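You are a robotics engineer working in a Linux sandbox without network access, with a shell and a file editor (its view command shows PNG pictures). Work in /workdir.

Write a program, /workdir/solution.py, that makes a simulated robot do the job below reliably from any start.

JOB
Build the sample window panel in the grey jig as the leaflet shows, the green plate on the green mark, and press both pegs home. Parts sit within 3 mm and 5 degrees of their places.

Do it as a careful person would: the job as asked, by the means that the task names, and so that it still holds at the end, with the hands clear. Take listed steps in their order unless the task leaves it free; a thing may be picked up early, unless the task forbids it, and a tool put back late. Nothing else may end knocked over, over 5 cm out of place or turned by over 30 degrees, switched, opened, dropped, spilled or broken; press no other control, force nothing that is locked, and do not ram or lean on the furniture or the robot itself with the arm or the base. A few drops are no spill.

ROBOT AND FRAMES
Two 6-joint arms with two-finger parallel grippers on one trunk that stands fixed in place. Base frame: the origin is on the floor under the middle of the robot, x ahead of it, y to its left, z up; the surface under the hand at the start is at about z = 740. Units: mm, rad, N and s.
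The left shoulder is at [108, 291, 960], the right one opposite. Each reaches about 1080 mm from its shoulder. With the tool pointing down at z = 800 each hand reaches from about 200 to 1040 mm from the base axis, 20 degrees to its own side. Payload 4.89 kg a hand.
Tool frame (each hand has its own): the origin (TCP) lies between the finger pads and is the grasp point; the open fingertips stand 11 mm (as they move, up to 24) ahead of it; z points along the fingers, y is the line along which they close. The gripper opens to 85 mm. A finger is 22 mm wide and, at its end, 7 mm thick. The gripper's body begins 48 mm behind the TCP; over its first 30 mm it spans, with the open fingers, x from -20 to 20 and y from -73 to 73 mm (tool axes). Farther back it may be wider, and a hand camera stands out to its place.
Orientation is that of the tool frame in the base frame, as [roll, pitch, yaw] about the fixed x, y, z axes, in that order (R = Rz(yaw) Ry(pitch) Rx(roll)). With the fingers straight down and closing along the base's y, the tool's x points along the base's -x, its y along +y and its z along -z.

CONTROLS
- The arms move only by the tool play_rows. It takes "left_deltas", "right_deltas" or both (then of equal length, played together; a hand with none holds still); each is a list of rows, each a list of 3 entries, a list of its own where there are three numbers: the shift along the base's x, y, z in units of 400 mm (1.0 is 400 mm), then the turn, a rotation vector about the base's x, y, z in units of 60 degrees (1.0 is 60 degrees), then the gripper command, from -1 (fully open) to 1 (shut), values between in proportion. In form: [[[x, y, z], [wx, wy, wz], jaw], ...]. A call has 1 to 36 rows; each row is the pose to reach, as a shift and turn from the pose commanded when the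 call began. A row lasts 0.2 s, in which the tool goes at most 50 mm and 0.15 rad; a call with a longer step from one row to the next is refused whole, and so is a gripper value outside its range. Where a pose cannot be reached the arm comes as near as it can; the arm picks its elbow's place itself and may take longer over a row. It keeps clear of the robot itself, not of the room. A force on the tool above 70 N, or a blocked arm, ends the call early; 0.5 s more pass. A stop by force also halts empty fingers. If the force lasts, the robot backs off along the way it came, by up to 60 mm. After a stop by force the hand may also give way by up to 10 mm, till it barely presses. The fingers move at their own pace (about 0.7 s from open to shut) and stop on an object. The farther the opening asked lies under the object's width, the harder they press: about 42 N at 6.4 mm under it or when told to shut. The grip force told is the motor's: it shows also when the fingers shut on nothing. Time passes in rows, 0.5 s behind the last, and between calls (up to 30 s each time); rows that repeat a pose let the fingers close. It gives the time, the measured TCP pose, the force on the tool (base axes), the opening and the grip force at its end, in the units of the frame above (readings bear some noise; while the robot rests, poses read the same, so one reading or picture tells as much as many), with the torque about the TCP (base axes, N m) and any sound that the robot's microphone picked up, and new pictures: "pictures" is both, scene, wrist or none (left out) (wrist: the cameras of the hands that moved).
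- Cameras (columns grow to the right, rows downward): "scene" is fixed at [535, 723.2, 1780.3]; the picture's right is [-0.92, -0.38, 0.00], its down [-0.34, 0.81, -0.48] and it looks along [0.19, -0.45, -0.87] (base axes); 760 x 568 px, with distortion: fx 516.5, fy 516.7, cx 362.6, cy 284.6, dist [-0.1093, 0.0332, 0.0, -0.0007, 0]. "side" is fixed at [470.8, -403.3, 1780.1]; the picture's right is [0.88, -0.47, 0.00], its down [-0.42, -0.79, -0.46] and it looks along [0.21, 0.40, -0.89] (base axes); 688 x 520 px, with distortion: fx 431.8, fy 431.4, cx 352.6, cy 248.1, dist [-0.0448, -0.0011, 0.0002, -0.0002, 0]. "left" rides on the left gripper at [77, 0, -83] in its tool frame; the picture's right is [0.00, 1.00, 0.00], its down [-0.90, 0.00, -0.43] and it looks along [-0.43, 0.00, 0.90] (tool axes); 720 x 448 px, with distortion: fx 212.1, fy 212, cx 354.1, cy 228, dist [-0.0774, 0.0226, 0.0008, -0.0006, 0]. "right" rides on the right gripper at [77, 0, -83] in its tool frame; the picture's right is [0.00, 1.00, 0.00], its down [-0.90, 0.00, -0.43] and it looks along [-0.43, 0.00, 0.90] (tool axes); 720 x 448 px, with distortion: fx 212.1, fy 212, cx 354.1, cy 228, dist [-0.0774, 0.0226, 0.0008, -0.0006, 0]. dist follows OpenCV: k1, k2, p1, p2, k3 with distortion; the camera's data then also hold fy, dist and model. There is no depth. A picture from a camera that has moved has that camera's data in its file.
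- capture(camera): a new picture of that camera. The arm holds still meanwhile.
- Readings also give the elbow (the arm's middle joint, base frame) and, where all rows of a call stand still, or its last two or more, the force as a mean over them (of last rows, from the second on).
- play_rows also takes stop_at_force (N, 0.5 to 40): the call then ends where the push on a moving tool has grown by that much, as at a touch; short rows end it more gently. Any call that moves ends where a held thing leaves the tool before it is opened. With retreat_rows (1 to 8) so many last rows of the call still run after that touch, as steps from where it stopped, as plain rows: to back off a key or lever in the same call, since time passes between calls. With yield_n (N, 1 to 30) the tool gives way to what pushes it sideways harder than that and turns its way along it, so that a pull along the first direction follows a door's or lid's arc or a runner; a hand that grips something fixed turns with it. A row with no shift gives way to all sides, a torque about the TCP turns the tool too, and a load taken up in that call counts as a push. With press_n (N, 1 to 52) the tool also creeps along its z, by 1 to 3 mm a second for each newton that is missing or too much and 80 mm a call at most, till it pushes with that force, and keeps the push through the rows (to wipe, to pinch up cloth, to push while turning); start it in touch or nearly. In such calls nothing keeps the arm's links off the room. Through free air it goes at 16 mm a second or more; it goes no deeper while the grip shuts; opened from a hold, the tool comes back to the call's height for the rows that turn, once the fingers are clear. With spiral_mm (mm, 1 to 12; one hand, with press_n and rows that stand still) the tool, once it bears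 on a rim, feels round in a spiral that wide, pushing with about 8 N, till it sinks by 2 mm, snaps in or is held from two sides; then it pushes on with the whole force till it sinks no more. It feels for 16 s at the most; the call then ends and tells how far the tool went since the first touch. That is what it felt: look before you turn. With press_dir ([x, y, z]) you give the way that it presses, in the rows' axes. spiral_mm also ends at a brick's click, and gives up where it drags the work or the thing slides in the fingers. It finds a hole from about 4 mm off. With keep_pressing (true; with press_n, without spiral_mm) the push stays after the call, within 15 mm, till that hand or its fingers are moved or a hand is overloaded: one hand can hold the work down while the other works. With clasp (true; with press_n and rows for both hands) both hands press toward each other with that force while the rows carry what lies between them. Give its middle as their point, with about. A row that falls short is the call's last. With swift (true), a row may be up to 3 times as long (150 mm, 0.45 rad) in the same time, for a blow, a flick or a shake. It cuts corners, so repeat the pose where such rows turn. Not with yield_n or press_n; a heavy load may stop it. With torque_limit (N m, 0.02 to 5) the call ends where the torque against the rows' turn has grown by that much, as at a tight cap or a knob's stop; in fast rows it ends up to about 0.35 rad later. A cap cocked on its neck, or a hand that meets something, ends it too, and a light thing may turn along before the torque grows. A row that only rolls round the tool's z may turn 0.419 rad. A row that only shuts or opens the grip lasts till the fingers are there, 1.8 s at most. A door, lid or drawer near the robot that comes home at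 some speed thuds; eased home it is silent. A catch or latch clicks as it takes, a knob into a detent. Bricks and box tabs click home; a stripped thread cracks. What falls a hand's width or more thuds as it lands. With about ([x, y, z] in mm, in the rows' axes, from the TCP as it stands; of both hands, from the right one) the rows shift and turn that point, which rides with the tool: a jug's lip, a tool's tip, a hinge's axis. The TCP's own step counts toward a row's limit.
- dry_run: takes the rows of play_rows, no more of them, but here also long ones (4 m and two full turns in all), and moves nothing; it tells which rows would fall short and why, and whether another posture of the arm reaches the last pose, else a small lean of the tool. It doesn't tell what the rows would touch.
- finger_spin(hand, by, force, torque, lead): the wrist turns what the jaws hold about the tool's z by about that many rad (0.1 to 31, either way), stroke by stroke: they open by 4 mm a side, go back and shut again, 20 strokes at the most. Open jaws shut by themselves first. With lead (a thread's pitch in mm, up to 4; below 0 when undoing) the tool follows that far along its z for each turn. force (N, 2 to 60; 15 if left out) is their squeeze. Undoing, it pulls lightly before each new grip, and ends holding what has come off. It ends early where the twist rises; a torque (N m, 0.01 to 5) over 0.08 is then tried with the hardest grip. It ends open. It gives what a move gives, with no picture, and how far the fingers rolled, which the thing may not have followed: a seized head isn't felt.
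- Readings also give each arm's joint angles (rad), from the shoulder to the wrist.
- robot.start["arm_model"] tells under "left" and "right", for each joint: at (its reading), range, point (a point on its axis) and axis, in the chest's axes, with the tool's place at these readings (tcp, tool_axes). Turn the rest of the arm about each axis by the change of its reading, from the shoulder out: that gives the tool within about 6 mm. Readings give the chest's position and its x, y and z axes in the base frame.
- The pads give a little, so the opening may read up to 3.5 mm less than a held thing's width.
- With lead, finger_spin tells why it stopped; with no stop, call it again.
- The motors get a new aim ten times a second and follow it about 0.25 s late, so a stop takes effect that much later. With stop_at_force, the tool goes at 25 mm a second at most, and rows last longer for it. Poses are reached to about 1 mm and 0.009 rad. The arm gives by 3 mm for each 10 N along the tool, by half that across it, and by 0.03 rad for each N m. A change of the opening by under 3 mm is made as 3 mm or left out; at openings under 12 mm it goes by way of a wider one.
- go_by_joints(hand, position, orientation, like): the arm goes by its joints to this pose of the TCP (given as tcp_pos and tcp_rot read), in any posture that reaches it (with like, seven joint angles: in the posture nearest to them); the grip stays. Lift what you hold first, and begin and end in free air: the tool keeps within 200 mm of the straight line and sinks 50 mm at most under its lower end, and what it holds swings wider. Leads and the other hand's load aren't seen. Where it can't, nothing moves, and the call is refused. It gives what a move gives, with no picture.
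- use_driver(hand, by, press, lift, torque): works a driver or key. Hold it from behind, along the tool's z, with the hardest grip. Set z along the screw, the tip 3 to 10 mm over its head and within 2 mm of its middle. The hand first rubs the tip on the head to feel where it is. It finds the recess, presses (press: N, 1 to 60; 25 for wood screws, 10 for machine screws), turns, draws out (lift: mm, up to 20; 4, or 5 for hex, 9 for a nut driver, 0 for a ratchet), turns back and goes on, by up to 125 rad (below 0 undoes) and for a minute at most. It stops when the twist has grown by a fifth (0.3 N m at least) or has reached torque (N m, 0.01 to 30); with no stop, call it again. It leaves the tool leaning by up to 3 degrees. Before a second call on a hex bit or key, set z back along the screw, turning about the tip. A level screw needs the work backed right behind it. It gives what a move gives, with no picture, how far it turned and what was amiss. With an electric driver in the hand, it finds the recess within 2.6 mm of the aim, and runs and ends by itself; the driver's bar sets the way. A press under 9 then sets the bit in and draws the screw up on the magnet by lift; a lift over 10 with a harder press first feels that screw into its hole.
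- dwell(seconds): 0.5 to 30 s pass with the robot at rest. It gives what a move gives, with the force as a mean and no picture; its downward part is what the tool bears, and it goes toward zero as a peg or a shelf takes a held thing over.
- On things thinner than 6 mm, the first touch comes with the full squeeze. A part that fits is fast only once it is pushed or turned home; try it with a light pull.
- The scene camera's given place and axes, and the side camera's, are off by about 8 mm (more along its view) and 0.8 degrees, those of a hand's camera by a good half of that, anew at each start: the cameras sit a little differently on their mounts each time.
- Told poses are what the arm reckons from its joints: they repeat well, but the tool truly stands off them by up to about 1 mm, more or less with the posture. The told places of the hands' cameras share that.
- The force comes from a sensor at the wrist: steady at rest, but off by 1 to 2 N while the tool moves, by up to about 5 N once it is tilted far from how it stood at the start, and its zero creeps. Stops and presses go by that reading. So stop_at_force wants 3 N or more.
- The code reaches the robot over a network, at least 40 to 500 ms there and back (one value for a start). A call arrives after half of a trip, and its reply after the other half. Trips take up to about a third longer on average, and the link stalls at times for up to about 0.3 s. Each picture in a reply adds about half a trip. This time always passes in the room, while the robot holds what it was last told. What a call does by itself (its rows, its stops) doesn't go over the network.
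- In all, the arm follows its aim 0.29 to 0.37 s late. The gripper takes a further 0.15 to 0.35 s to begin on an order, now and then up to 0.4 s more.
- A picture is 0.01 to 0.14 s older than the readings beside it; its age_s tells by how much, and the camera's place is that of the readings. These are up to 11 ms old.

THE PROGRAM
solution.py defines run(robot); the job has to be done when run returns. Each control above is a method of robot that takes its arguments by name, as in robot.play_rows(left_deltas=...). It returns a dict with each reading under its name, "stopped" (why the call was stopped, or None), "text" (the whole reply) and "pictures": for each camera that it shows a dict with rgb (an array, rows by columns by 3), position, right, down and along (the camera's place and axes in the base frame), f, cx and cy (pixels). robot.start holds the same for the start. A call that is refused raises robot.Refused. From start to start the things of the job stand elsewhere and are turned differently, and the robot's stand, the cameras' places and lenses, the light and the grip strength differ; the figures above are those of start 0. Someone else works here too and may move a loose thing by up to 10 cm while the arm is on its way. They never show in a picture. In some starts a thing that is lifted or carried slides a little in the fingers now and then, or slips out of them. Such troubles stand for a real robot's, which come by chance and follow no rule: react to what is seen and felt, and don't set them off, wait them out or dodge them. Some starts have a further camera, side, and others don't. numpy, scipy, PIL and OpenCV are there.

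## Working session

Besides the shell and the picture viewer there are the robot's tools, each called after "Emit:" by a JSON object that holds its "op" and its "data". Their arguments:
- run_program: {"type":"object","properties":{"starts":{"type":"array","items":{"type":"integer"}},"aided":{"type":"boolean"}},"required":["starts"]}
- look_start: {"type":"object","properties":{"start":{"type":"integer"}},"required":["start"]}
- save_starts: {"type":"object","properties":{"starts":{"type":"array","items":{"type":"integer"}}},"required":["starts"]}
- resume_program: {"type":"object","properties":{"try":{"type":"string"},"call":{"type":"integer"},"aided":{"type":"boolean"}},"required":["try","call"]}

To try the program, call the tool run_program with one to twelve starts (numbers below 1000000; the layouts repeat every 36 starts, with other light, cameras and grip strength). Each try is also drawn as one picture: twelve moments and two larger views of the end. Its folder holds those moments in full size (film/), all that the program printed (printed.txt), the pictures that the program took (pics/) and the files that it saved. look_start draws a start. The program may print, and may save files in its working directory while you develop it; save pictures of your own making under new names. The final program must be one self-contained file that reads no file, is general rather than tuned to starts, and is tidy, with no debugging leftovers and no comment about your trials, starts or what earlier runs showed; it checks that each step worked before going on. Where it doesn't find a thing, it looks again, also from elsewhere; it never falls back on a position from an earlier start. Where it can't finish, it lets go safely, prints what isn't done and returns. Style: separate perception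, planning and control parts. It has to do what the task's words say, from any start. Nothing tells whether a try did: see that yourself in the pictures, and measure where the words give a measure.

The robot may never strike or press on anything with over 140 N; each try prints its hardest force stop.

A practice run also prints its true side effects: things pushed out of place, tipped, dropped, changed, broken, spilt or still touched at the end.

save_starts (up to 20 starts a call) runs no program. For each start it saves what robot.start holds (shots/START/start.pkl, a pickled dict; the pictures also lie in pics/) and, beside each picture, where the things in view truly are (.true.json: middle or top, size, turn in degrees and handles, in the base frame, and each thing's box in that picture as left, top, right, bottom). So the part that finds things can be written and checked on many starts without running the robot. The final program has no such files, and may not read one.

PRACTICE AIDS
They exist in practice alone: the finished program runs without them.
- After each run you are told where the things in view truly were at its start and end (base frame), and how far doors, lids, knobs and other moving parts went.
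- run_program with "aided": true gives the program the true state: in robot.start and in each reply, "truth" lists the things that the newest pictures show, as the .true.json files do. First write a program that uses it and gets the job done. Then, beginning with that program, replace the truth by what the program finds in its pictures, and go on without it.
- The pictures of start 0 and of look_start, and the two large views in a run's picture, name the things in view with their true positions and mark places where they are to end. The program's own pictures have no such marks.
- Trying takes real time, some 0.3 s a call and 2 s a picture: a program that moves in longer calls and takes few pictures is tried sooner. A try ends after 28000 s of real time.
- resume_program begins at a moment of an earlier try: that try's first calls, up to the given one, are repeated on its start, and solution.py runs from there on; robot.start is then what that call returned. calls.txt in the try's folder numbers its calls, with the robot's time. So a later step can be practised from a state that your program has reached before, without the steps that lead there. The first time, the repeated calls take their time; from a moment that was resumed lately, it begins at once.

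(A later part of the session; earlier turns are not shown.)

```bash
cd /workdir && cat src/e_scene.py src/f_kinematics.py src/g_planning.py
```

```text
# ======================================================================================
# Perception: what is known of the bench
# ======================================================================================

Kind = namedtuple("Kind", "name shape material count")
SOLE = Kind("sole plate", PLATE, "green", 1)
HEAD = Kind("head plate", PLATE, "pine", 1)
STUDS = Kind("stud", STUD, "pine", 2)
TRIMMERS = Kind("trimmer", TRIMMER, "pine", 2)
BLOCKS = Kind("insulation block", BLOCK, "brown", 2)
SHEATHING = Kind("board", BOARD, "pine", 1)

HALF_TURN = flat_pose(0, 0, 0, np.pi)
CRISP_EDGES = ("top", "hole", "rim", "label", "mark")  # those that no shadow blurs
BATTEN_HEIGHT = 32.0


class Part(Body):
    def __init__(self, kind, T):
        super().__init__(kind.shape, T)
        self.kind, self.seated = kind, False

    @property
    def centre(self):
        return self.T[:3, 3]


def nearest_views(views, body, count=4):
    """The views that show most of a body, and largest."""
    def worth(view):
        shown = len(visible_edges(body, view, tags=CRISP_EDGES)[0])
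        return shown * max(unit(view.eye - body.T[:3, 3])[2], 0) / norm(view.eye - body.T[:3, 3])
    return sorted(views, key=worth, reverse=True)[:count]


class Scene:
    def __init__(self, jig):
        self.jig, self.parts = jig, []

    @property
    def table_z(self):
        return self.jig.T[2, 3] - JIG_THICKNESS

    @property
    def bodies(self):
        return [self.jig] + self.parts

    @property
    def bench(self):
        """The x and y ranges in which parts may lie."""
        x, y = self.jig.T[:2, 3]
        return (x - 380, x + 470), (y - 700, y + 700)

    def seated(self, *kinds):
        return [part for part in self.parts if part.seated and (part.kind in kinds or not kinds)]

    def loose(self, kind):
        return [part for part in self.parts if part.kind is kind and not part.seated]

    def missing(self, kind):
        return kind.count - sum(part.kind is kind for part in self.parts)

    def discover(self, kind, views, area=None):
        """Adds those parts of a kind that the views show and that are not known yet."""
        height = kind.shape.size[2]
        top = self.table_z + height + (BATTEN_HEIGHT if kind is SHEATHING else 0)
        plane = PlaneMap(views, top, area or self.bench, woodiness, self.parts)
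        guesses = plane.boards(2) if kind is SHEATHING else plane.rectangles(*kind.shape.size[:2], 5)
        for guess in guesses:
            part = Part(kind, guess @ pose((0, 0, -height / 2)))
            if not self.missing(kind) or any(norm(part.centre - other.centre) < 35 for other in self.parts):
                continue
            near = nearest_views(views, part)
            if self.refit(part, near, 6) and self.material(part, near) == kind.material:
                self.parts.append(part)

    @staticmethod
    def material(part, views):
        x, _, z = part.shape.size / 2
        return material_of(median_colour(views, patch(part, (0.4 * x, 0.8 * x), (-8, 8), z)))

    def refit(self, part, views, reach=8):
        """Fits a part that rests on the bench, either way round. Tells whether the views show it there."""
        others = [body for body in self.bodies if body is not part]
        fits = []
        for turn in (np.eye(4), HALF_TURN) if part.shape in (PLATE, STUD) else (np.eye(4),):
            trial = Body(part.shape, part.T @ turn)
            share = fit_pose(trial, views, [10, 10, 1.0, 0.003, 0.003, 0.1], (reach, reach / 2, 3, 2), others, CRISP_EDGES)
            fits.append((share, trial.T))
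        share, T = max(fits, key=lambda fit: fit[0])
        if share > 0.62:
            part.T = T
        return share > 0.62

    def refit_held(self, part, view):
        """Fits a part in the fingers, where it may have slid. Tells whether the view shows it."""
        start, fits = part.T, []
        for reach in (4, 12, 30):
            part.T = start
            share = fit_pose(part, [view], [6, 1, 4, 0.003, 0.06, 0.01], (reach, reach / 2 + 1, reach / 4 + 2, 2, 2),
                             tags=CRISP_EDGES)
            fits.append((share, part.T))
            if share > 0.9:
                break
        share, part.T = max(fits, key=lambda fit: fit[0])
        if share < 0.6:
            part.T = start
        return share >= 0.6

    def refit_seated(self, part, views):
        """Measures a part that has been put into the jig. Tells whether the views show it there."""
        before = part.T
        share = fit_pose(part, views, [3, 3, 3, 0.004, 0.03, 0.02], (6, 3, 2, 2), self.bodies, CRISP_EDGES)
        if share < 0.6:
            part.T = before
        return share >= 0.6


# ======================================================================================
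# Planning: reach, paths, grasps
# ======================================================================================

class Kinematics:
    """Closed-form reach of one arm, from the model that the robot tells."""

    def __init__(self, model, chest):
        points, axes, tcp = np.array(model["point"]), np.array(model["axis"]), np.array(model["tcp"])
        pitch_axis, pointing = axes[1], np.array(model["tool_axes"])[2]

        def in_arm_plane(vector):
            return norm(vector - pitch_axis * (vector @ pitch_axis))

        self.mirror = np.array([1, np.sign(points[0, 1]), 1])
        self.base = points[0] + chest
        self.hand = (tcp - points[5]) @ pointing
        wrist = tcp - self.hand * pointing
        self.upper, self.fore = in_arm_plane(points[3] - points[1]), in_arm_plane(points[4] - points[3])
        self.link, self.sideways = in_arm_plane(wrist - points[4]), abs((wrist - points[0]) @ pitch_axis)
        self.roll_limit = model["range"][6][1]

    def solve(self, T):
        """The arm's heading, the last joint's angle, the reach to spare and the wrist link's direction."""
        pointing, tool_x = T[:3, 2] * self.mirror, T[:3, 0] * self.mirror
        wrist = (T[:3, 3] - self.base) * self.mirror - self.hand * pointing
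        radius = np.sqrt(max(wrist[0] ** 2 + wrist[1] ** 2 - self.sideways ** 2, 1.0))
        heading = np.arctan2(wrist[1], wrist[0]) + np.arctan2(self.sideways, radius)
        outward = np.array([np.cos(heading), np.sin(heading), 0])
        pitch = np.arctan2(-pointing[2], pointing @ outward)
        link = outward * np.sin(pitch) + Z * np.cos(pitch)
        stretch = np.hypot(radius - self.link * np.sin(pitch), wrist[2] - self.link * np.cos(pitch))
        roll = np.arctan2(np.cross(link, tool_x) @ pointing, -link @ tool_x)
        return heading, roll, min(self.upper + self.fore - stretch, stretch - 250, radius - 280), link * self.mirror

    def wrist_spheres(self, T):
        """Centres and radii of spheres that fill the wrist at a tool pose."""
        heading, _, _, link = self.solve(T)
        sideways = np.array([-np.sin(heading), np.cos(heading), 0]) * self.mirror
        wrist = T[:3, 3] - self.hand * T[:3, 2]
        centres = [wrist + T[:3, 2] * s for s in (90, 45, 0, -25)] + [wrist - link * self.link / 2]
        centres += [wrist - link * self.link + sideways * s for s in (0, 45, 90, 135)] + [wrist - link * (self.link + 25)]
        return np.array(centres), 44.0

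    def reaches(self, T, spare=6.0):
        _, roll, left_over, _ = self.solve(T)
        return left_over >= spare and abs(roll) < self.roll_limit - 0.08

    def coordinates(self, T):
        """Position, lean and a yaw that is continuous over the last joint's range."""
        lean = turn_between(-Z, T[:3, 2])
        heading, roll, _, _ = self.solve(T)
        about = self.mirror[1] * (roll + heading)
        return np.r_[T[:3, 3], lean[:2], about + wrap(yaw_of(expm(-lean) @ T[:3, :3] @ DOWN) - about)]

    def line(self, start, goal, shift=45.0, turn=0.14, ease=True):
        """Tool poses from start to goal, at most shift and turn apart."""
        a, b = self.coordinates(start), self.coordinates(goal)
        span = b - a
        rows = max(norm(span[:3]) / shift, (norm(span[3:5]) + abs(span[5])) / turn)
        count = max(1, int(np.ceil(rows + (2 if ease and rows > 1 else 0))))
        paces = np.minimum(np.minimum(np.arange(1, count + 1), np.arange(count, 0, -1)) / 3, 1) if ease else np.ones(count)
        steps = a + span * (np.cumsum(paces) / paces.sum())[:, None]
        return [pose(c[:3], expm([c[3], c[4], 0]) @ expm(Z * c[5]) @ DOWN) for c in steps]


def tool_pose(position, yaw=0.0, pitch=0.0, roll=0.0):
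    """The tool pointing down, turned by yaw; a positive pitch leans its tip away from its camera."""
    return pose(position, expm(Z * yaw) @ expm(-Y * pitch) @ expm(X * roll) @ DOWN)


def clearance(scene, points, radii=0.0, without=None, enough=30.0):
    """How far spheres stay from the table and from all on it, but for one part."""
    radii = np.broadcast_to(radii, len(points))
    least = min(enough, (points[:, 2] - radii).min() - scene.table_z)
    middle = points.mean(0)
    spread = (norm(points - middle, axis=1) + radii).max()
    for body in scene.bodies + [Body(LEAFLET, scene.jig.T)]:
        to_body = inv(body.T)
        if body is without or box_distance(body.shape.hull, apply(to_body, [middle]))[0] > spread + least:
            continue
        local = apply(to_body, points)
        near = box_distance(body.shape.hull, local) - radii < least
        if near.any():
            least = min(least, (box_distance(body.shape.boxes, local[near]) - radii[near]).min())
    return least


def arm_clearance(scene, arm, tool, opening, without=None):
    """How far the hand and the wrist stay from everything but one part."""
    hand = clearance(scene, apply(tool, hand_bulk(round(opening))), without=without)
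    return min(hand, clearance(scene, *arm.kinematics.wrist_spheres(tool)) - 8)


def part_clearance(scene, part, T):
    return clearance(scene, apply(T, part.shape.bulk), without=part)


def within_reach(arm, tool, spare=10.0):
    """The pose itself, or the nearest one toward the arm's base that it reaches."""
    inward = unit((arm.kinematics.base - tool[:3, 3]) * [1, 1, 0])
    for distance in np.arange(0, 400, 5.0):
        if arm.kinematics.solve(shifted(tool, inward * distance))[2] >= spare:
            return shifted(tool, inward * distance)
    return tool


def plan_route(scene, arm, goal):
    """Rows that take the hand, with what it holds, to a pose without touching anything; None if there are none."""
    start, held = arm.aim, arm.held

    def room(tool):
        hand = arm_clearance(scene, arm, tool, arm.opening, held)
        return min(hand, part_clearance(scene, held, tool @ arm.hold)) if held else hand

    def waypoint(tool, z, pull):
        inward = unit((arm.kinematics.base - tool[:3, 3]) * [1, 1, 0])
        return within_reach(arm, shifted(tool, Z * (z - tool[2, 3]) + inward * pull))

    need = min(20.0, room(start) - 1, room(goal) - 1)
    top = max(start[2, 3], goal[2, 3])
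    detours = [[]] + [[waypoint(start, top + lift, pull), waypoint(goal, top + lift, pull)]
                      for lift, pull in ((0, 0), (30, 0), (30, 70), (90, 0), (90, 160), (170, 250))]
    for detour in detours:
        stops = [start] + detour + [goal]
        rows = [T for a, b in zip(stops, stops[1:]) if norm(difference(a, b)) > 1e-6 for T in arm.kinematics.line(a, b)]
        if all(arm.kinematics.solve(T)[2] > 0 and room(T) >= need for T in rows):
            return rows
    return None


Grasp = namedtuple("Grasp", "tool width opening cost")  # tool: its pose in the part's frame
Move = namedtuple("Move", "arm part grasp goal cost final")
LIFT = 85.0  # how far a part is raised to clear its neighbours


def grasps_of(part, fetching):
    """Ways to hold a part, best first. Those for fetching it need not be fit for seating it."""
    length, width, height = part.shape.size
    if part.kind is SHEATHING:
        sites, depths, pitches = [(0, side * 80.75, 0) for side in (-1, 1)], {7.5: 0}, (0, 10)
        width = 38.5
    else:
        sites = [(s, 0, abs(s) / 14) for s in (0, -18, 18, -36, 36)]
        depths, pitches = {28.0: 0, 16.0: 2.5}, (0, 8, 16, 24)
        if part.kind is BLOCKS and not fetching:
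            sites, depths, pitches = sites[:3], {11.0: 0}, (0, 8)
    leans = [(sign * pitch, 0) for pitch in pitches for sign in (1, -1)][1:]
    if fetching and part.kind is not SHEATHING:
        leans += [(pitch, roll) for pitch in (0, -20, 20, -35, 35) for roll in (-8, 8, -15, 15, -22, 22)]
    grasps = []
    for (x, y, site_cost), depth, (pitch, roll), yaw, gap in itertools.product(sites, depths, leans, (0, np.pi), (5, 3)):
        tool = tool_pose((x, y, height / 2 - depth), yaw, rad(pitch), rad(roll)) @ pose((0, 0, -finger_tip(width)))
        opening = (width + 2 * gap) / np.cos(rad(roll)) + 1.5 * depth * np.sin(rad(abs(roll)))
        cost = site_cost + depths[depth] + abs(pitch) / 6 + abs(roll) / 2.5 + (gap < 5)
        grasps.append(Grasp(tool, width, opening, cost))
    return sorted(grasps, key=lambda grasp: grasp.cost)


def hold_of(grasp):
    """The part's pose in the tool frame once the pads have squared it up."""
    held = inv(grasp.tool)
    across = held[:3, :3].T[np.abs(held[1, :3]).argmax()]
    tip = pose(Z * finger_tip(grasp.width))
    return nudged(tip, np.r_[0, 0, 0, turn_between(across, Y * np.sign(across[1]))]) @ inv(tip) @ held


def can_work_at(scene, arm, part, tool, opening):
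    """Whether the hand can come down to a pose, open that wide, and rise from it again."""
    above = shifted(tool, Z * LIFT)
    if not (arm.kinematics.reaches(tool, 8) and arm.kinematics.reaches(above, 4)):
        return False
    return all(arm_clearance(scene, arm, T, opening, part) > 1.5 for T in (tool, shifted(tool, Z * 25), above))


def plan_direct(scene, arms, part, goals, fetching=False, start=None):
    """The best single move of a part to one of the goal poses, or None."""
    start = part.T if start is None else start
    for grasp in grasps_of(part, fetching):
        hold, options = hold_of(grasp), []
        for arm, goal in itertools.product(arms, goals):
            pick, place = start @ grasp.tool, goal @ inv(hold)
            if arm.kinematics.reaches(pick) and arm.kinematics.reaches(place):
                turn = abs(arm.kinematics.solve(pick)[1] - arm.kinematics.solve(place)[1])
                options.append((turn + norm(place[:3, 3] - arm.kinematics.base) / 300, arm, goal, pick, place))
        for _, arm, goal, pick, place in sorted(options, key=lambda option: option[0]):
            raised = shifted(pick @ hold, Z * LIFT)
            release = shifted(place, Z * release_height(part) * (not fetching))
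            if (can_work_at(scene, arm, part, pick, grasp.opening) and part_clearance(scene, part, raised) > 3
                    and can_work_at(scene, arm, part, release, grasp.width + 8)):
                return Move(arm, part, grasp, goal, grasp.cost, not fetching)
    return None


def release_height(part):
    """How far above its seat a part is let go: the fingers do not fit into a bay beside its block."""
    return 16.0 if part.kind is BLOCKS else 0.0


def staging_places(scene, part):
    """Free places on the table in front of the jig, where both arms reach a part."""
    height = part.shape.size[2] / 2 - JIG_THICKNESS
    for y, yaw in itertools.product((0, 110, -110), (90, -90, 60, -60, 120, -120)):
        T = scene.jig.T @ flat_pose(-235, y, height, rad(yaw))
        around = apply(T, part.shape.bulk[part.shape.bulk[:, 2] > 0] * [1, 1, 0.5])
        if clearance(scene, around, without=part) > 25:
            yield T


def plan_move(scene, arms, part, goals):
    """The next move of a part toward one of its goals: straight there, or first to a better place."""
    direct = plan_direct(scene, arms, part, goals)
    if (direct and direct.cost < 5) or part.kind is SHEATHING:
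        return direct
    best = direct
    for place in itertools.islice(staging_places(scene, part), 6):
        onward = plan_direct(scene, arms, part, goals, start=place)
        fetch = onward and plan_direct(scene, arms, part, [place], fetching=True)
        if fetch and (not best or fetch.cost + onward.cost + 4 < best.cost):
            best = fetch._replace(cost=fetch.cost + onward.cost + 4)
    return best


def seats_of(scene, kind):
    """The poses in which a next part of this kind belongs, from the measured parts that take it."""
    def spanning(a, b):
        """The pose midway between two points, its x axis from the first to the second."""
        return flat_pose(*(a + b)[:2] / 2, kind.shape.size[2] / 2, np.arctan2(*(b - a)[1::-1]))

    def notch(part, distance, axis, side):
        """The middle of the floor of that notch of a seated part which lies on the given side."""
        floors = [(end * distance, TIMBER_WIDTH / 2 - NOTCH_DEPTH, 0) for end in (-1, 1)]
        return max(apply(inv(scene.jig.T) @ part.T, floors), key=lambda point: point[axis] * side)

    def in_order(parts, axis):
        return sorted(parts, key=lambda part: (inv(scene.jig.T) @ part.T)[axis, 3])

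    if kind in (SOLE, HEAD):
        seats = [flat_pose(0, 0, 0, np.pi * (kind is SOLE)) @ pose((0, -PLATE_AT, TIMBER_HEIGHT / 2))]
    elif kind is STUDS:
        plates = in_order(scene.seated(SOLE, HEAD), 1)
        seats = [spanning(*[notch(plate, STUD_AT, 0, side) for plate in plates][::side]) for side in (1, -1)]
    elif kind is TRIMMERS:
        studs = in_order(scene.seated(STUDS), 0)
        seats = [spanning(*[notch(stud, TRIMMER_AT, 1, side) for stud in studs]) for side in (1, -1)]
    elif kind is BLOCKS:
        frame = [(inv(scene.jig.T) @ part.T)[:3, 3] for part in scene.seated(SOLE, HEAD, TRIMMERS)]
        x = np.mean([(inv(scene.jig.T) @ stud.T)[0, 3] for stud in scene.seated(STUDS)])
        seats = [flat_pose(x, np.mean([p[1] for p in frame if p[1] * side > 0]), kind.shape.size[2] / 2) for side in (1, -1)]
    else:
        holes = [(inv(scene.jig.T) @ plate.T)[:3, 3] for plate in scene.seated(SOLE, HEAD)]
        seats = [shifted(spanning(*holes), Z * TIMBER_HEIGHT)]
    seats = [scene.jig.T @ seat for seat in seats]
    seats = [seat for seat in seats if all(norm(seat[:3, 3] - part.centre) > 30 for part in scene.seated(kind))]
    return seats if kind.shape in (PLATE, STUD) else seats + [seat @ HALF_TURN for seat in seats]


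def entry_path(part, seat, rim, toward):
    """Poses that take a part into a close fit corner first, the way one does it by hand.

    The lowest corner (the one toward the given point) dips in well clear of the walls and is slid against
    the end wall; the other end follows, both are slid against the side walls, and the part is righted.
    """
    length = part.shape.size[0]
    sx, sy = np.where(apply(inv(seat), toward)[:2] < 0, -1, 1)
    corner = part.shape.size / 2 * [sx, sy, -1]
    # outward along and across, depth under the rim, rise of the other end (mm), roll (degrees)
    stages = np.array([(-1.5, -1.5, -8, 7, 6), (-1.5, -1.5, 3, 7, 6), (1.5, -1.5, 3, 7, 6), (1.5, -1.5, 3, 0, 6),
                       (1.0, 1.5, 3, 0, 6), (0, 1.5, 6, 0, 0), (0, 0, 12, 0, 0)])
    rows = [stages[0]] + [a + (b - a) * share for a, b in zip(stages, stages[1:]) for share in (0.34, 0.67, 1, 1, 1)]
    return [seat @ pose(corner + [sx * along, sy * across, rim - depth], expm([-sy * rad(roll), sx * rise / length, 0]))
            @ pose(-corner) for along, across, depth, rise, roll in rows]
```

```bash
cd /workdir && cat src/m_control.py src/n_skills.py src/z_job.py tmp/devlog.py
```

```text
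# ======================================================================================
# Control: one arm with its gripper and camera
# ======================================================================================

COMPLIANCE = np.array([0.15, 0.15, 0.3])  # mm for each N, in the tool's axes


class Trouble(Exception):
    """A step did not work out."""


class Link:
    """The robot and its newest readings."""

    def __init__(self, robot):
        self.robot, self.readings = robot, dict(robot.start)

    def call(self, name, **arguments):
        try:
            reply = getattr(self.robot, name)(**arguments)
        except self.robot.Refused as refusal:
            raise Trouble(f"{name} was refused: {refusal}") from refusal
        self.readings.update(reply)
        return reply


class Arm:
    """Rows count from the commanded pose, which is not told: aim keeps track of it."""

    def __init__(self, link, side):
        self.link, self.side = link, side
        self.kinematics = Kinematics(link.readings["arm_model"][side], np.array(link.readings["chest position"]))
        self.mount = Mount()
        self.jaw = 1 - 2 * min(self.opening, 85.0) / 85
        self.aim, self.landings = self.tool, 1
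        self.free_force = self.force
        self.held, self.hold = None, None  # the part in the fingers, and its pose in the tool frame

    def reading(self, name):
        return self.link.readings[f"{self.side}_{name}"]

    @property
    def told_tool(self):
        return pose(self.reading("tcp_pos"), Rotation.from_euler("xyz", self.reading("tcp_rot")).as_matrix())

    @property
    def tool(self):
        return self.mount.arm_error @ self.told_tool

    def set_error(self, error):
        """Takes on how the poses that this arm tells are off."""
        self.aim = error @ inv(self.mount.arm_error) @ self.aim
        self.mount.arm_error = error

    @property
    def opening(self):
        return float(self.reading("grip_width"))

    @property
    def force(self):
        return np.array(self.reading("contact_force"))

    @property
    def push(self):
        """The force that has come up since the last move through free air."""
        return self.force - self.free_force

    def play(self, poses, **options):
        """Plays tool poses as rows. Tells why the robot stopped early, if it did."""
        stopped = None
        while poses and not stopped:
            turns = [norm(difference(T, self.aim)[3:]) for T in poses[:36]]
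            count = next((i + 1 for i, turn in enumerate(turns) if turn > 2.8), len(turns))
            steps = [difference(T, self.aim) for T in poses[:count]]
            rows = [[(s[:3] / 400).tolist(), (s[3:] / rad(60)).tolist(), float(self.jaw)] for s in steps]
            stopped = self.link.call("play_rows", **{f"{self.side}_deltas": rows}, **options)["stopped"]
            self.aim, poses = poses[count - 1], poses[count:]
        axes = self.tool[:3, :3]
        unloaded = shifted(self.tool, -axes @ (COMPLIANCE * (self.push @ axes)))
        if stopped or "press_n" in options or norm(difference(unloaded, self.aim)[:3]) > 4:
            self.aim, self.landings = unloaded, 1
        if self.held:
            self.held.T = self.tool @ self.hold
        return stopped

    def follow(self, poses):
        """Plays rows through free air. Each landing there tells a little more of the commanded pose."""
        stopped = self.play(poses)
        if stopped:
            raise Trouble(f"the {self.side} arm was stopped: {stopped}")
        self.free_force = self.force
        self.landings = min(self.landings + 1, 8)
        self.aim = nudged(self.aim, difference(self.tool, self.aim) / self.landings)

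    def move(self, goal, shift=45.0):
        self.follow(self.kinematics.line(self.aim, goal, shift))

    def feel(self, goal, force, step=5.0):
        """Goes toward a pose till the push grows by force. Tells whether it met something."""
        return bool(self.play(self.kinematics.line(self.aim, goal, step, ease=False), stop_at_force=force))

    def ask_opening(self, width):
        """Sets the opening that the next rows carry."""
        self.jaw = float(np.clip(1 - 2 * width / 85, -1, 1))

    def set_opening(self, width):
        self.ask_opening(width)
        self.play([self.aim])

    def look(self):
        picture = self.link.call("capture", camera=self.side)["pictures"][self.side]
        return View(picture, self.mount, self.told_tool, self.opening)


# ======================================================================================
# Control: skills
# ======================================================================================

class Skills:
    def __init__(self, robot):
        self.link = Link(robot)
        self.left, self.right = self.arms = Arm(self.link, "left"), Arm(self.link, "right")
        self.scene = None

    def parking(self, arm):
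        return tool_pose(np.array([420, 540, 1050]) * arm.kinematics.mirror)

    def park(self, arm):
        if norm(arm.aim[:3, 3] - self.parking(arm)[:3, 3]) > 20:
            self.go(arm, self.parking(arm))

    def go(self, arm, goal):
        rows = plan_route(self.scene, arm, goal) if self.scene else arm.kinematics.line(arm.aim, goal)
        if rows is None:
            raise Trouble(f"the {arm.side} arm has no free way")
        if rows:
            arm.follow(rows)

    def travel(self, arm, goal):
        """Takes one hand to a pose, with the other out of its way."""
        self.park(self.right if arm is self.left else self.left)
        self.go(arm, goal)

    def look_from(self, arm, tool):
        self.travel(arm, within_reach(arm, tool))
        return arm.look()

    def check_place(self, part, view):
        """Updates a loose part and its neighbours from a view, in which it has to be where it was."""
        if not self.scene.refit(part, [view]):
            raise Trouble(f"the {part.kind.name} is not where it was")
        for other in self.scene.parts:
            if other is not part and not other.seated and norm(other.centre - part.centre) < 200:
                self.scene.refit(other, [view], 5)

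    def pick(self, move):
        """Takes a part from under the hand and lifts it."""
        arm, part, grasp = move.arm, move.part, move.grasp
        tool = part.T @ grasp.tool
        rise = part.centre[2] + part.shape.size[2] / 2 + 12 - apply(tool, Z * finger_tip(grasp.width))[2]
        arm.ask_opening(grasp.opening)
        arm.move(shifted(tool, Z * rise))
        self.check_place(part, arm.look())
        tool = part.T @ grasp.tool
        if norm(difference(shifted(tool, Z * rise), arm.aim)[:3]) > 2:
            arm.move(shifted(tool, Z * rise))
        if arm.feel(tool, 8):
            raise Trouble(f"the fingers met something at the {part.kind.name}")
        arm.set_opening(0)
        if not -5 < arm.opening - grasp.width < 2.5:
            arm.set_opening(grasp.opening)
            raise Trouble(f"the fingers did not close on the {part.kind.name}")
        log("   gripped", arm.opening, arm.reading("gripper_force"), arm.push)
        arm.held, arm.hold = part, hold_of(grasp)
        arm.move(shifted(arm.aim, Z * LIFT), 30)

    def release(self, arm, width):
        arm.held = None
        arm.set_opening(width)
        arm.move(shifted(arm.aim, Z * LIFT), 30)

    def set_down(self, move):
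        arm = move.arm
        tool = move.goal @ inv(arm.hold)
        self.travel(arm, shifted(tool, Z * LIFT))
        arm.move(shifted(tool, Z * 18))
        arm.feel(shifted(tool, -Z * 10), 5, 2.5)
        self.release(arm, move.grasp.width + 12)

    def check_hold(self, arm):
        """Measures how the held part sits in the fingers; gives the angle by which it has turned there."""
        before = arm.hold
        if not self.scene.refit_held(arm.held, arm.look()):
            raise Trouble(f"the {arm.held.kind.name} is not seen in the fingers")
        arm.hold = inv(arm.tool) @ arm.held.T
        return norm(difference(arm.hold, before)[3:])

    def enter(self, arm, seat):
        """Starts the held part into its seat. Tells whether both its ends went in."""
        part = arm.held
        rim = 24.0 if part.shape is PLATE else TIMBER_HEIGHT
        rows = [T @ inv(arm.hold) for T in entry_path(part, seat, rim, arm.kinematics.base)]
        arm.move(rows[0], 20)
        log("   before entry", tool_error(arm, rows[0], None))
        met = arm.play(rows[1:], stop_at_force=25)
        log("   after entry", met, tool_error(arm, seat @ inv(arm.hold), None), arm.push, arm.reading("wrist_torque"))
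        return self.check_hold(arm) * part.shape.size[0] / 2 < 5 and not met

    def seat(self, move):
        arm, part, seat = move.arm, move.part, move.goal
        floor = release_height(part)
        self.travel(arm, shifted(seat, Z * LIFT) @ inv(arm.hold))
        self.check_hold(arm)
        for attempt in range(4):
            if part.kind is SHEATHING:
                arm.move(shifted(seat, Z * 6) @ inv(arm.hold), 20)
            if part.kind is SHEATHING or self.enter(arm, seat):
                met = arm.feel(shifted(seat, Z * (floor or -3)) @ inv(arm.hold), 20, 3.0)
                log("   after descent", met, tool_error(arm, seat @ inv(arm.hold), move), arm.push, arm.reading("wrist_torque"))
                if part.centre[2] - seat[2, 3] < floor + 3:
                    break
            arm.move(shifted(arm.aim, Z * (seat[2, 3] + LIFT + 10 - part.centre[2])), 10)
            self.check_hold(arm)
        else:
            raise Trouble(f"the {part.kind.name} does not go in")
        self.release(arm, move.grasp.width + 9)
        part.T, part.seated = seat, True
        self.scene.refit_seated(part, [arm.look()])
        log("   seated at", show(inv(self.scene.jig.T) @ part.T))

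    def best_move(self, parts):
        moves = [plan_move(self.scene, self.arms, part, seats_of(self.scene, part.kind)) for part in parts]
        if not any(moves):
            raise Trouble(f"no hand can take the {parts[0].kind.name}")
        return min(filter(None, moves), key=lambda move: move.cost)

    def transfer(self, move):
        """Looks at a part from above, plans anew from what is seen, and carries the move out."""
        part = move.part
        for _ in range(3):
            arm = move.arm
            arm.ask_opening(85)
            self.check_place(part, self.look_from(arm, shifted(part.T @ move.grasp.tool, Z * LIFT)))
            move = self.best_move([part])
            if move.arm is arm:
                break
        log("move", part.kind.name, gdesc(move), show(part.T))
        above = shifted(part.T @ move.grasp.tool, Z * LIFT)
        if norm(difference(above, move.arm.aim) * [1, 1, 1, 99, 99, 99]) > 25:
            self.travel(move.arm, above)
        self.pick(move)
        if move.final:
            self.seat(move)
        else:
            self.set_down(move)

    def back_off(self):
        """Raises a hand that is low, after a step that failed."""
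        for arm in self.arms:
            if arm.held and arm.opening < 6:
                arm.held = None
            if not arm.held and arm.aim[2, 3] < self.scene.table_z + 170:
                arm.play(arm.kinematics.line(arm.aim, within_reach(arm, shifted(arm.aim, Z * 100), 2), 25))

    def search_near(self, kind, place):
        """Looks for a missing part from several sides of the place where it was last known."""
        arm = min(self.arms, key=lambda arm: norm(place - arm.kinematics.base))
        heading = np.arctan2(*(place - arm.kinematics.base)[1::-1])
        area = [(value - 260, value + 260) for value in place[:2]]
        arm.ask_opening(85)
        views = []
        for turn, height in ((0, 230), (1.3, 260), (-1.3, 260), (0, 330)):
            tool = tool_pose([*place[:2], self.scene.table_z + height], heading + turn)
            views.append(self.look_from(arm, shifted(tool, -40 * tool[:3, 0] * np.sign(abs(turn)))))
            if len(views) > 1:
                self.scene.discover(kind, views, area)
            if not self.scene.missing(kind):
                return


# ======================================================================================
# The job
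# ======================================================================================

FLOOR_GUESS = 740.0 + JIG_THICKNESS
# Tool poses as x, y, z, yaw, pitch, roll (mm, degrees): in the base frame, then from the jig's middle.
JIG_SEARCH = [(660, 90, 1030, 0, 12, 0), (700, 200, 1050, -90, 10, 0), (560, -60, 1080, 20, 15, 0)]
JIG_VIEWS = [(-20, 0, 200, 0, -20, 0), (20, 0, 230, 90, 0, 0), (170, 100, 260, 0, 0, -12), (20, 10, 230, -90, 0, 0)]
BENCH_VIEWS = {
    "left": [(-60, 370, 320, -90, 0, 0), (230, 400, 290, -90, 0, 12), (200, 400, 290, 0, 10, 0), (-90, 450, 320, 0, 0, 0)],
    "right": [(0, -470, 300, 90, 0, 0), (140, -520, 280, 0, 5, 0), (-80, -420, 300, 0, 0, 0)],
}
STEPS = [(SOLE, HEAD), (STUDS,), (TRIMMERS,), (BLOCKS,), (SHEATHING,)]


def listed_pose(entry, origin=np.eye(4)):
    return origin @ tool_pose(entry[:3], *rad(entry[3:]))


def mirrored(entry):
    x, y, z, yaw, pitch, roll = entry
    return x, -y, z, -yaw, pitch, -roll


class Job(Skills):
    def survey(self):
        """Finds the jig, fits both hand cameras to it, and finds the parts."""
        views, jig = [], None
        for entry in JIG_SEARCH:
            views.append(self.look_from(self.left, listed_pose(entry)))
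            jig = find_jig(views[-1:], FLOOR_GUESS) or find_jig(views, FLOOR_GUESS)
            if jig:
                break
        else:
            raise Trouble("the jig was not found")
        jig.T = flat_pose(*jig.T[:3, 3], yaw_of(jig.T))
        self.scene = Scene(jig)
        for arm in self.arms:
            entries = JIG_VIEWS if arm is self.left else [mirrored(entry) for entry in JIG_VIEWS]
            own = [self.look_from(arm, listed_pose(entry, jig.T)) for entry in entries]
            seen = jig if arm is self.left else Body(JIG, jig.T)
            if calibrate(arm.mount, own, seen) < 0.6:
                raise Trouble(f"the {arm.side} camera could not be fitted to the jig")
            arm.set_error(jig.T @ inv(seen.T))
            views += own + [self.look_from(arm, listed_pose(entry, jig.T)) for entry in BENCH_VIEWS[arm.side]]
        for kind in (SHEATHING, STUDS, SOLE, HEAD, TRIMMERS, BLOCKS):
            self.scene.discover(kind, views)
        for part in self.scene.parts:
            self.scene.refit(part, nearest_views(views, part), 4)

    def do_step(self, kinds):
        """Seats all parts of these kinds, looking for a part anew whenever its move fails."""
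        for _ in range(10):
            parts = [part for kind in kinds for part in self.scene.loose(kind)]
            if not parts:
                return
            move = self.best_move(parts)
            try:
                self.transfer(move)
            except Trouble as trouble:
                print("Trying again:", trouble)
                self.back_off()
                self.scene.parts.remove(move.part)
                self.search_near(move.part.kind, move.part.centre)
                if self.scene.missing(move.part.kind):
                    raise Trouble(f"the {move.part.kind.name} was not found again") from trouble

    def build(self):
        self.survey()
        for kinds in STEPS:
            self.do_step(kinds)


def run(robot):
    job = Job(robot)
    try:
        job.build()
    except Trouble as trouble:
        print("Not done:", trouble)


# ---- development only ----
import time as _time, pickle as _pickle
np.set_printoptions(precision=1, suppress=True, linewidth=170)
_state = {"calls": 0, "job": None}
def log(*a):
    with open("log.txt", "a") as f: print("[%d]" % _state["calls"], *a, file=f)
def show(T): return np.r_[T[:3, 3], np.degrees(Rotation.from_matrix(T[:3, :3]).as_euler('xyz'))].round(2).tolist()
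def tool_error(arm, tool, move):
    d = difference(arm.tool @ arm.hold, tool @ arm.hold); R = (tool @ arm.hold)[:3, :3]
    return "off(part axes) %s mrad %s" % (d[:3] @ R, d[3:] @ R * 1000)
def gdesc(m):
    G = m.grasp.tool; z = G[:3, 2]; y = G[:3, 1]; tip = G[:3, 3] + z * finger_tip(m.grasp.width)
    return '%s%s c%.1f (s%.0f p%.0f r%.0f d%.0f)' % (m.arm.side[0].upper(), '' if m.final else '*', m.grasp.cost, tip[0], np.degrees(np.arcsin(z[0])), np.degrees(np.arcsin(y[2])), m.part.shape.size[2] / 2 - tip[2])
_call = Link.call
def _logged_call(self, name, **k):
    _state["calls"] += 1
    r = _call(self, name, **k)
    if r.get("stopped") and "stop_at_force" not in k: log("STOP", r["stopped"])
    return r
Link.call = _logged_call
_fit = fit_pose
def fit_pose(body, views, *a, **k):
    T0 = body.T; s = _fit(body, views, *a, **k); _state.setdefault("shares", []).append(round(s, 2)); return s
def _wrap(name):
    f = getattr(Scene, name)
    def g(self, *a, **k):
        body = a[0] if isinstance(a[0], Body) else self.jig
        T0 = body.T; _state["shares"] = []; r = f(self, *a, **k); d = difference(body.T, T0); R = T0[:3, :3]
        if name != "refit" or len(a) < 3: log("   ", name, getattr(getattr(body, "kind", None), "name", ""), r, _state["shares"], d[:3] @ R, d[3:] @ R * 1000)
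        return r
    setattr(Scene, name, g)
for _n in ("refit", "refit_held", "refit_seated"): _wrap(_n)
_survey = Job.survey
def _logged_survey(self):
    _survey(self)
    log("right error", show(inv(self.scene.jig.T) @ self.right.mount.arm_error @ self.scene.jig.T), "mounts", show(self.left.mount.T), show(self.right.mount.T))
    log("jig", show(self.scene.jig.T), [(p.kind.name[:4], np.rint(p.centre[:2]).tolist(), round(np.degrees(yaw_of(p.T)))) for p in self.scene.parts])
Job.survey = _logged_survey
_look = Arm.look
def _logged_look(self):
    v = _look(self); job = _state["job"]
    if job is not None and job.scene is not None:
        _state.setdefault("looks", []).append(dict(call=_state["calls"], side=self.side, told=v.told, mount=(self.mount.T, self.mount.arm_error, self.mount.balance), opening=self.opening, jig=job.scene.jig.T, parts=[(p.kind.name, p.T, p.seated, p is self.held) for p in job.scene.parts]))
        _pickle.dump(_state["looks"], open("looks.pkl", "wb"))
    return v
Arm.look = _logged_look
_init = Skills.__init__
def _logged_init(self, robot):
    _init(self, robot); _state["job"] = self
Skills.__init__ = _logged_init
```

```bash
cd /workdir && for f in dev.py t2.py t8.py ov.py mkresume.py mont.py; do echo "=== $f"; cat tmp/$f; done; ls runs; ls tmp
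```

```text
=== dev.py
import glob,json,pickle,sys,time
for _f in sorted(glob.glob('/workdir/src/[a-y]_*.py')): exec(compile(open(_f).read(),_f,'exec'))
np.set_printoptions(precision=2,suppress=True,linewidth=170)
CAM_IN_TOOL=pose([77,0,-83],np.array([[0,1,0],[-np.cos(0.4451),0,-np.sin(0.4451)],[-np.sin(0.4451),0,np.cos(0.4451)]]).T)
def loadview(png,mount,opening=85.):
    p=json.load(open(png[:-4]+'.json')); p['rgb']=cv2.imread(png)[...,::-1].copy()
    v=View(p,mount,None,opening); v.name=png
    if 'left' in png or 'right' in png: v.told_tool=v.told@inv(CAM_IN_TOOL)
    return v
def save(f,rgb): cv2.imwrite(f,np.ascontiguousarray(np.clip(rgb,0,255).astype(np.uint8)[...,::-1]))
def overlay(v,bodies,others=None,s=2,mask=True,reach=2):
    im=np.clip(cv2.resize(v.image,None,fx=s,fy=s,interpolation=cv2.INTER_CUBIC),0,255).astype(np.uint8)
    if mask:
        m=cv2.resize(v.clear_of_gripper(),None,fx=s,fy=s,interpolation=cv2.INTER_NEAREST)
        cv2.drawContours(im,cv2.findContours(m,cv2.RETR_LIST,cv2.CHAIN_APPROX_NONE)[0],-1,(0,90,255),1)
    for b in bodies:
        m=match_edges(b,v,reach,bodies if others is None else others)
        if not m: continue
        e,_=edge_errors(b,m)
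        for p,ee,w in zip(v.project(apply(b.T,m['points'])),e,m['weight']):
            cv2.circle(im,tuple(np.rint(((p+.5)*s-.5)*16).astype(int)),18,(0,255,255) if abs(ee)<1 and w>.15 else (255,0,0),-1,cv2.LINE_AA,4)
    return im
def montage(ims,cols,f):
    h=max(i.shape[0] for i in ims); w=max(i.shape[1] for i in ims)
    M=np.zeros((-(-len(ims)//cols)*h,cols*w,3),np.uint8)
    for k,i in enumerate(ims): M[k//cols*h:k//cols*h+i.shape[0],k%cols*w:k%cols*w+i.shape[1]]=np.clip(i,0,255) if i.ndim==3 else np.clip(i,0,255)[...,None]
    save(f,M)
def show(T): return np.r_[T[:3,3],np.degrees(Rotation.from_matrix(T[:3,:3]).as_euler('xyz'))]
def edge_report(b,views,others=(),tags=None):
    """mean offset in mm (outward +) of each straight edge"""
    D={}
    for v in views:
        m=match_edges(b,v,3,others,tags)
        if not m: continue
        e,J=edge_errors(b,m)
        for p,t,g,ee,w,j in zip(m['points'],m['tangents'],m['tags'],e,m['weight'],J):
            if w<.3 or g in('upright',): continue
            n=np.cross(t,Z); k=j[:3]@(b.T[:3,:3]@n)
            if abs(k)<0.3: continue
            key=(g,round(p[2]),'hole',round(p[0]/50)) if g=='hole' else (g,round(p[2]),'x' if abs(t[1])>.5 else 'y',round(p[0] if abs(t[1])>.5 else p[1],1),round(n.sum()),int(np.sign(p[1])) if g in('mark','label') else 0)
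            D.setdefault(key,[]).append(-ee/k)
    for k in sorted(D): print('  ',*[str(a) for a in k],'n',len(D[k]),'out %.2f sd %.2f'%(np.median(D[k]),1.48*np.median(abs(D[k]-np.median(D[k])))))
=== t2.py
exec(open('dev.py').read())
import re
def truth(s):
    T={}
    for f in glob.glob(f'../shots/{s%36}/pics/*.true.json'):
        for t in json.load(open(f))['things']: T[(t['name'],tuple(t['centre']))]=t
    return list(T.values())
def jig_true(s):
    b=[t for t in truth(s) if t['name']=='sheathing board'][0]['centre']; return np.array([b[0]-45,b[1]+330,758.])
STARTS=[1,2,3,4,6,7,11,17,18,19,28,33]
def load_survey(s):
    out={}
    for side in('left','right'):
        M=Mount(); out[side]=[loadview(f,M) for f in sorted(glob.glob(f'../runs/007_start{s}/pics/*_{side}.png')) if '/000_' not in f]
    return out
def calibrated(s):
    V=load_survey(s); J={}
    for side in V:
        vs=V[side][:5] if side=='left' else V[side][:4]
        jig=Body(JIG,flat_pose(*jig_true(s)))
        sh=fit_pose(jig,vs,[8,8,2,.003,.003,.05],(14,10,6,4,2,2),mount=vs[0].mount); J[side]=jig
        jig.share=sh
    return V,J
if __name__=='__main__':
  ims=[]
  for s in STARTS:
    V,J=calibrated(s)
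    for side in V: print(s,side,'%.2f'%J[side].share,show(J[side].T)-np.r_[jig_true(s),0,0,0],show(V[side][0].mount.T))
    if s in(1,7,18):
        j=jig_true(s); xs=np.arange(j[0]+480,j[0]-350,-2.5); ys=np.arange(j[1]+720,j[1]-720,-2.5)
        P=np.stack(np.broadcast_arrays(xs[:,None],ys[None,:],803.),-1); S=[]
        for v in V['left']+V['right']:
            uv=v.project(P); c=v.colours(uv); ok=v.shows(uv)&(unit(v.eye-P)[...,2]>0.55); c[~ok]=np.nan; S.append(c)
        S=np.array(S)
        ims+=[np.nan_to_num(np.nanmean(S,0)),np.nan_to_num(np.nanmin(S,0)),np.isfinite(S[...,0]).sum(0)*30.]
  montage(ims,3,'a.png')
=== t8.py
__name__='x'; exec(open('t2.py').read())
KN={'sole plate':SOLE,'head plate':HEAD,'wall stud':STUDS,'window trimmer':TRIMMERS,'insulation block':BLOCKS,'sheathing board':SHEATHING}
class A: pass
def true_scene(s):
    S=pickle.load(open(f'../shots/{s}/start.pkl','rb')); arms=[]
    for side in('left','right'):
        a=A(); a.side=side; a.kinematics=Kinematics(S['arm_model'][side],np.array(S['chest position'])); arms.append(a)
    sc=Scene(Body(JIG,flat_pose(*jig_true(s))))
    for t in truth(s):
        if t['name'] in KN:
            k=KN[t['name']]; c=list(t['centre']); c[2]=740+k.shape.size[2]/2+(32 if k is SHEATHING else 0)
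            sc.parts.append(Part(k,flat_pose(*c,rad(t['yaw']+90*(k is BLOCKS)))))
    return sc,arms
def gdesc(m):
    G=m.grasp.tool; z=G[:3,2]; y=G[:3,1]
    tip=G[:3,3]+z*finger_tip(m.grasp.width)
    return '%s%s c%.1f'%(m.arm.side[0].upper(),'' if m.final else '*',m.grasp.cost)+(' (s%.0f p%.0f r%.0f d%.0f)'%(tip[0],np.degrees(np.arcsin(z[0])),np.degrees(np.arcsin(y[2])),m.part.shape.size[2]/2-tip[2]) if m.grasp.cost>0 else '')
if 'planonly' in sys.argv:
  for s in range(36):
    sc,arms=true_scene(s); out=[]; t=time.time()
    for kinds in((SOLE,HEAD),(STUDS,),(TRIMMERS,),(BLOCKS,),(SHEATHING,)):
        while any(sc.loose(k) for k in kinds):
            ms=[plan_move(sc,arms,p,seats_of(sc,k)) for k in kinds for p in sc.loose(k)]
            if not any(ms): out.append('FAIL '+kinds[0].name); p=[p for k in kinds for p in sc.loose(k)][0]; p.T=seats_of(sc,p.kind)[0]; p.seated=True; continue
            m=min((m for m in ms if m),key=lambda m:m.cost)
            if m.grasp.cost>0 or not m.final: out.append(m.part.kind.name[:4]+' '+gdesc(m))
            m.part.T=m.goal; m.part.seated=m.final
    print(s,'%.0fs'%(time.time()-t),' | '.join(out))
=== ov.py
"""ov.py RUN START CALL... : overlay of the model as it was AFTER the look at these calls (or before with -b)"""
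exec(open('/workdir/tmp/dev.py').read())
KINDS={v.name:v for v in list(globals().values()) if isinstance(v,Kind)}
def run_looks(run,start):
    d=f'/workdir/runs/{run}_start{start}'; L=pickle.load(open(d+'/looks.pkl','rb'))
    P=[(f,json.load(open(f[:-4]+'.json'))) for f in sorted(glob.glob(d+'/pics/*.png')) if 'left' in f or 'right' in f]
    for l in L:
        l['file']=min(P,key=lambda p:norm(np.array(p[1]['position'])-l['told'][:3,3])+100*norm(np.array(p[1]['along'])-l['told'][:3,2]))[0]
    return L
def view_of(l):
    M=Mount(); M.T,M.arm_error,M.balance=l['mount']; return loadview(l['file'],M,l['opening'])
def scene_of(l):
    sc=Scene(Body(JIG,l['jig']))
    for n,T,seated,held in l['parts']:
        p=Part(KINDS[n],T); p.seated=seated; p.held=held; sc.parts.append(p)
    return sc
if __name__=='__main__':
    a=[x for x in sys.argv[1:] if x[0]!='-']; L=run_looks(a[0],a[1]); ims=[]
    for c in map(int,a[2:]):
        l=min(L,key=lambda l:abs(l['call']-c)); v=view_of(l); sc=scene_of(l)
        im=overlay(v,[] if '-r' in sys.argv else sc.parts,sc.bodies,s=2 if len(a)==3 else 1,mask=False); cv2.putText(im,str(l['call']),(5,20),0,.7,(255,255,0),2); ims.append(im)
    montage(ims,1 if len(ims)==1 else 2,'/workdir/tmp/a.png')
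=== mkresume.py
"""mkresume.py RUN START CALL script.py : builds solution.py that restores the state of the look at CALL and runs script's experiment(job)"""
import sys,pickle,base64,subprocess,numpy as np
run,start,call,script=sys.argv[1],int(sys.argv[2]),int(sys.argv[3]),sys.argv[4]
L=pickle.load(open(f'/workdir/runs/{run}_start{start}/looks.pkl','rb'))
S=pickle.load(open(f'/workdir/shots/{start%36}/start.pkl','rb'))
e=[l for l in L if l['call']<=call][-1]
mounts={s:[l for l in L if l['side']==s and l['call']<=max(call,40)][-1]['mount'] for s in('left','right')}
def tl(x):
    if isinstance(x,np.ndarray): return x.tolist()
    if isinstance(x,(list,tuple)): return [tl(a) for a in x]
    if isinstance(x,dict): return {k:tl(v) for k,v in x.items()}
    return x
st=dict(e=tl(e),mounts=tl(mounts),model=tl(S['arm_model']),chest=tl(S['chest position']))
open('/workdir/tmp/_res.py','w').write('\n_ST=%r\n'%st+'''
def run(robot):
    robot.start.setdefault("arm_model", _ST["model"]); robot.start.setdefault("chest position", _ST["chest"])
    job = Job(robot); e = _ST["e"]; _state["calls"] = %d
    job.scene = Scene(Body(JIG, np.array(e["jig"])))
    kinds = {v.name: v for v in globals().values() if isinstance(v, Kind)}
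    for arm in job.arms:
        m = _ST["mounts"][arm.side]; arm.mount.T = np.array(m[0]); arm.set_error(np.array(m[1])); arm.mount.balance = np.array(m[2], np.float32)
    for name, T, seated, held in e["parts"]:
        p = Part(kinds[name], np.array(T)); p.seated = seated; job.scene.parts.append(p)
        if held:
            arm = job.left if e["side"] == "left" else job.right
            arm.held, arm.hold, arm.jaw = p, inv(arm.tool) @ p.T, 1.0
    try: experiment(job)
    except Trouble as t: print("Trouble", t)
'''%call+open(script).read())
subprocess.run(['/workdir/build.sh','tmp/devlog.py','tmp/_res.py'],cwd='/workdir')
=== mont.py
import sys,cv2,numpy as np
def mont(files,cols,out,scale=1.0):
    ims=[cv2.imread(f) if isinstance(f,str) else f for f in files]
    ims=[cv2.resize(i,None,fx=scale,fy=scale,interpolation=cv2.INTER_AREA if scale<1 else cv2.INTER_CUBIC) for i in ims]
    h=max(i.shape[0] for i in ims); w=max(i.shape[1] for i in ims)
    rows=(len(ims)+cols-1)//cols
    M=np.zeros((rows*h,cols*w,3),np.uint8)
    for k,i in enumerate(ims):
        M[k//cols*h:k//cols*h+i.shape[0],k%cols*w:k%cols*w+i.shape[1]]=i
    cv2.imwrite(out,M)
if __name__=='__main__':
    mont(sys.argv[4:],int(sys.argv[2]),sys.argv[1],float(sys.argv[3]))
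003_start1
004_start0
005_start0
006_start9
007_start1
007_start11
007_start17
007_start18
007_start19
007_start2
007_start28
007_start3
007_start33
007_start4
007_start6
007_start7
008_start3
009_start1
009_start17
009_start3
009_start4
010_start1
010_start12
010_start17
010_start26
010_start27
010_start4
011_start26
_res.py
a.png
b.png
ba.py
base.py
base2.py
cal005.pkl
cam.py
dev.py
devlog.py
kin.py
m_survey.py
mkresume.py
mont.py
orth.py
ov.py
t1.py
t2.py
t3.py
t4.py
t5.py
t6.py
t7.py
t8.py
tab.py
x1.py
```

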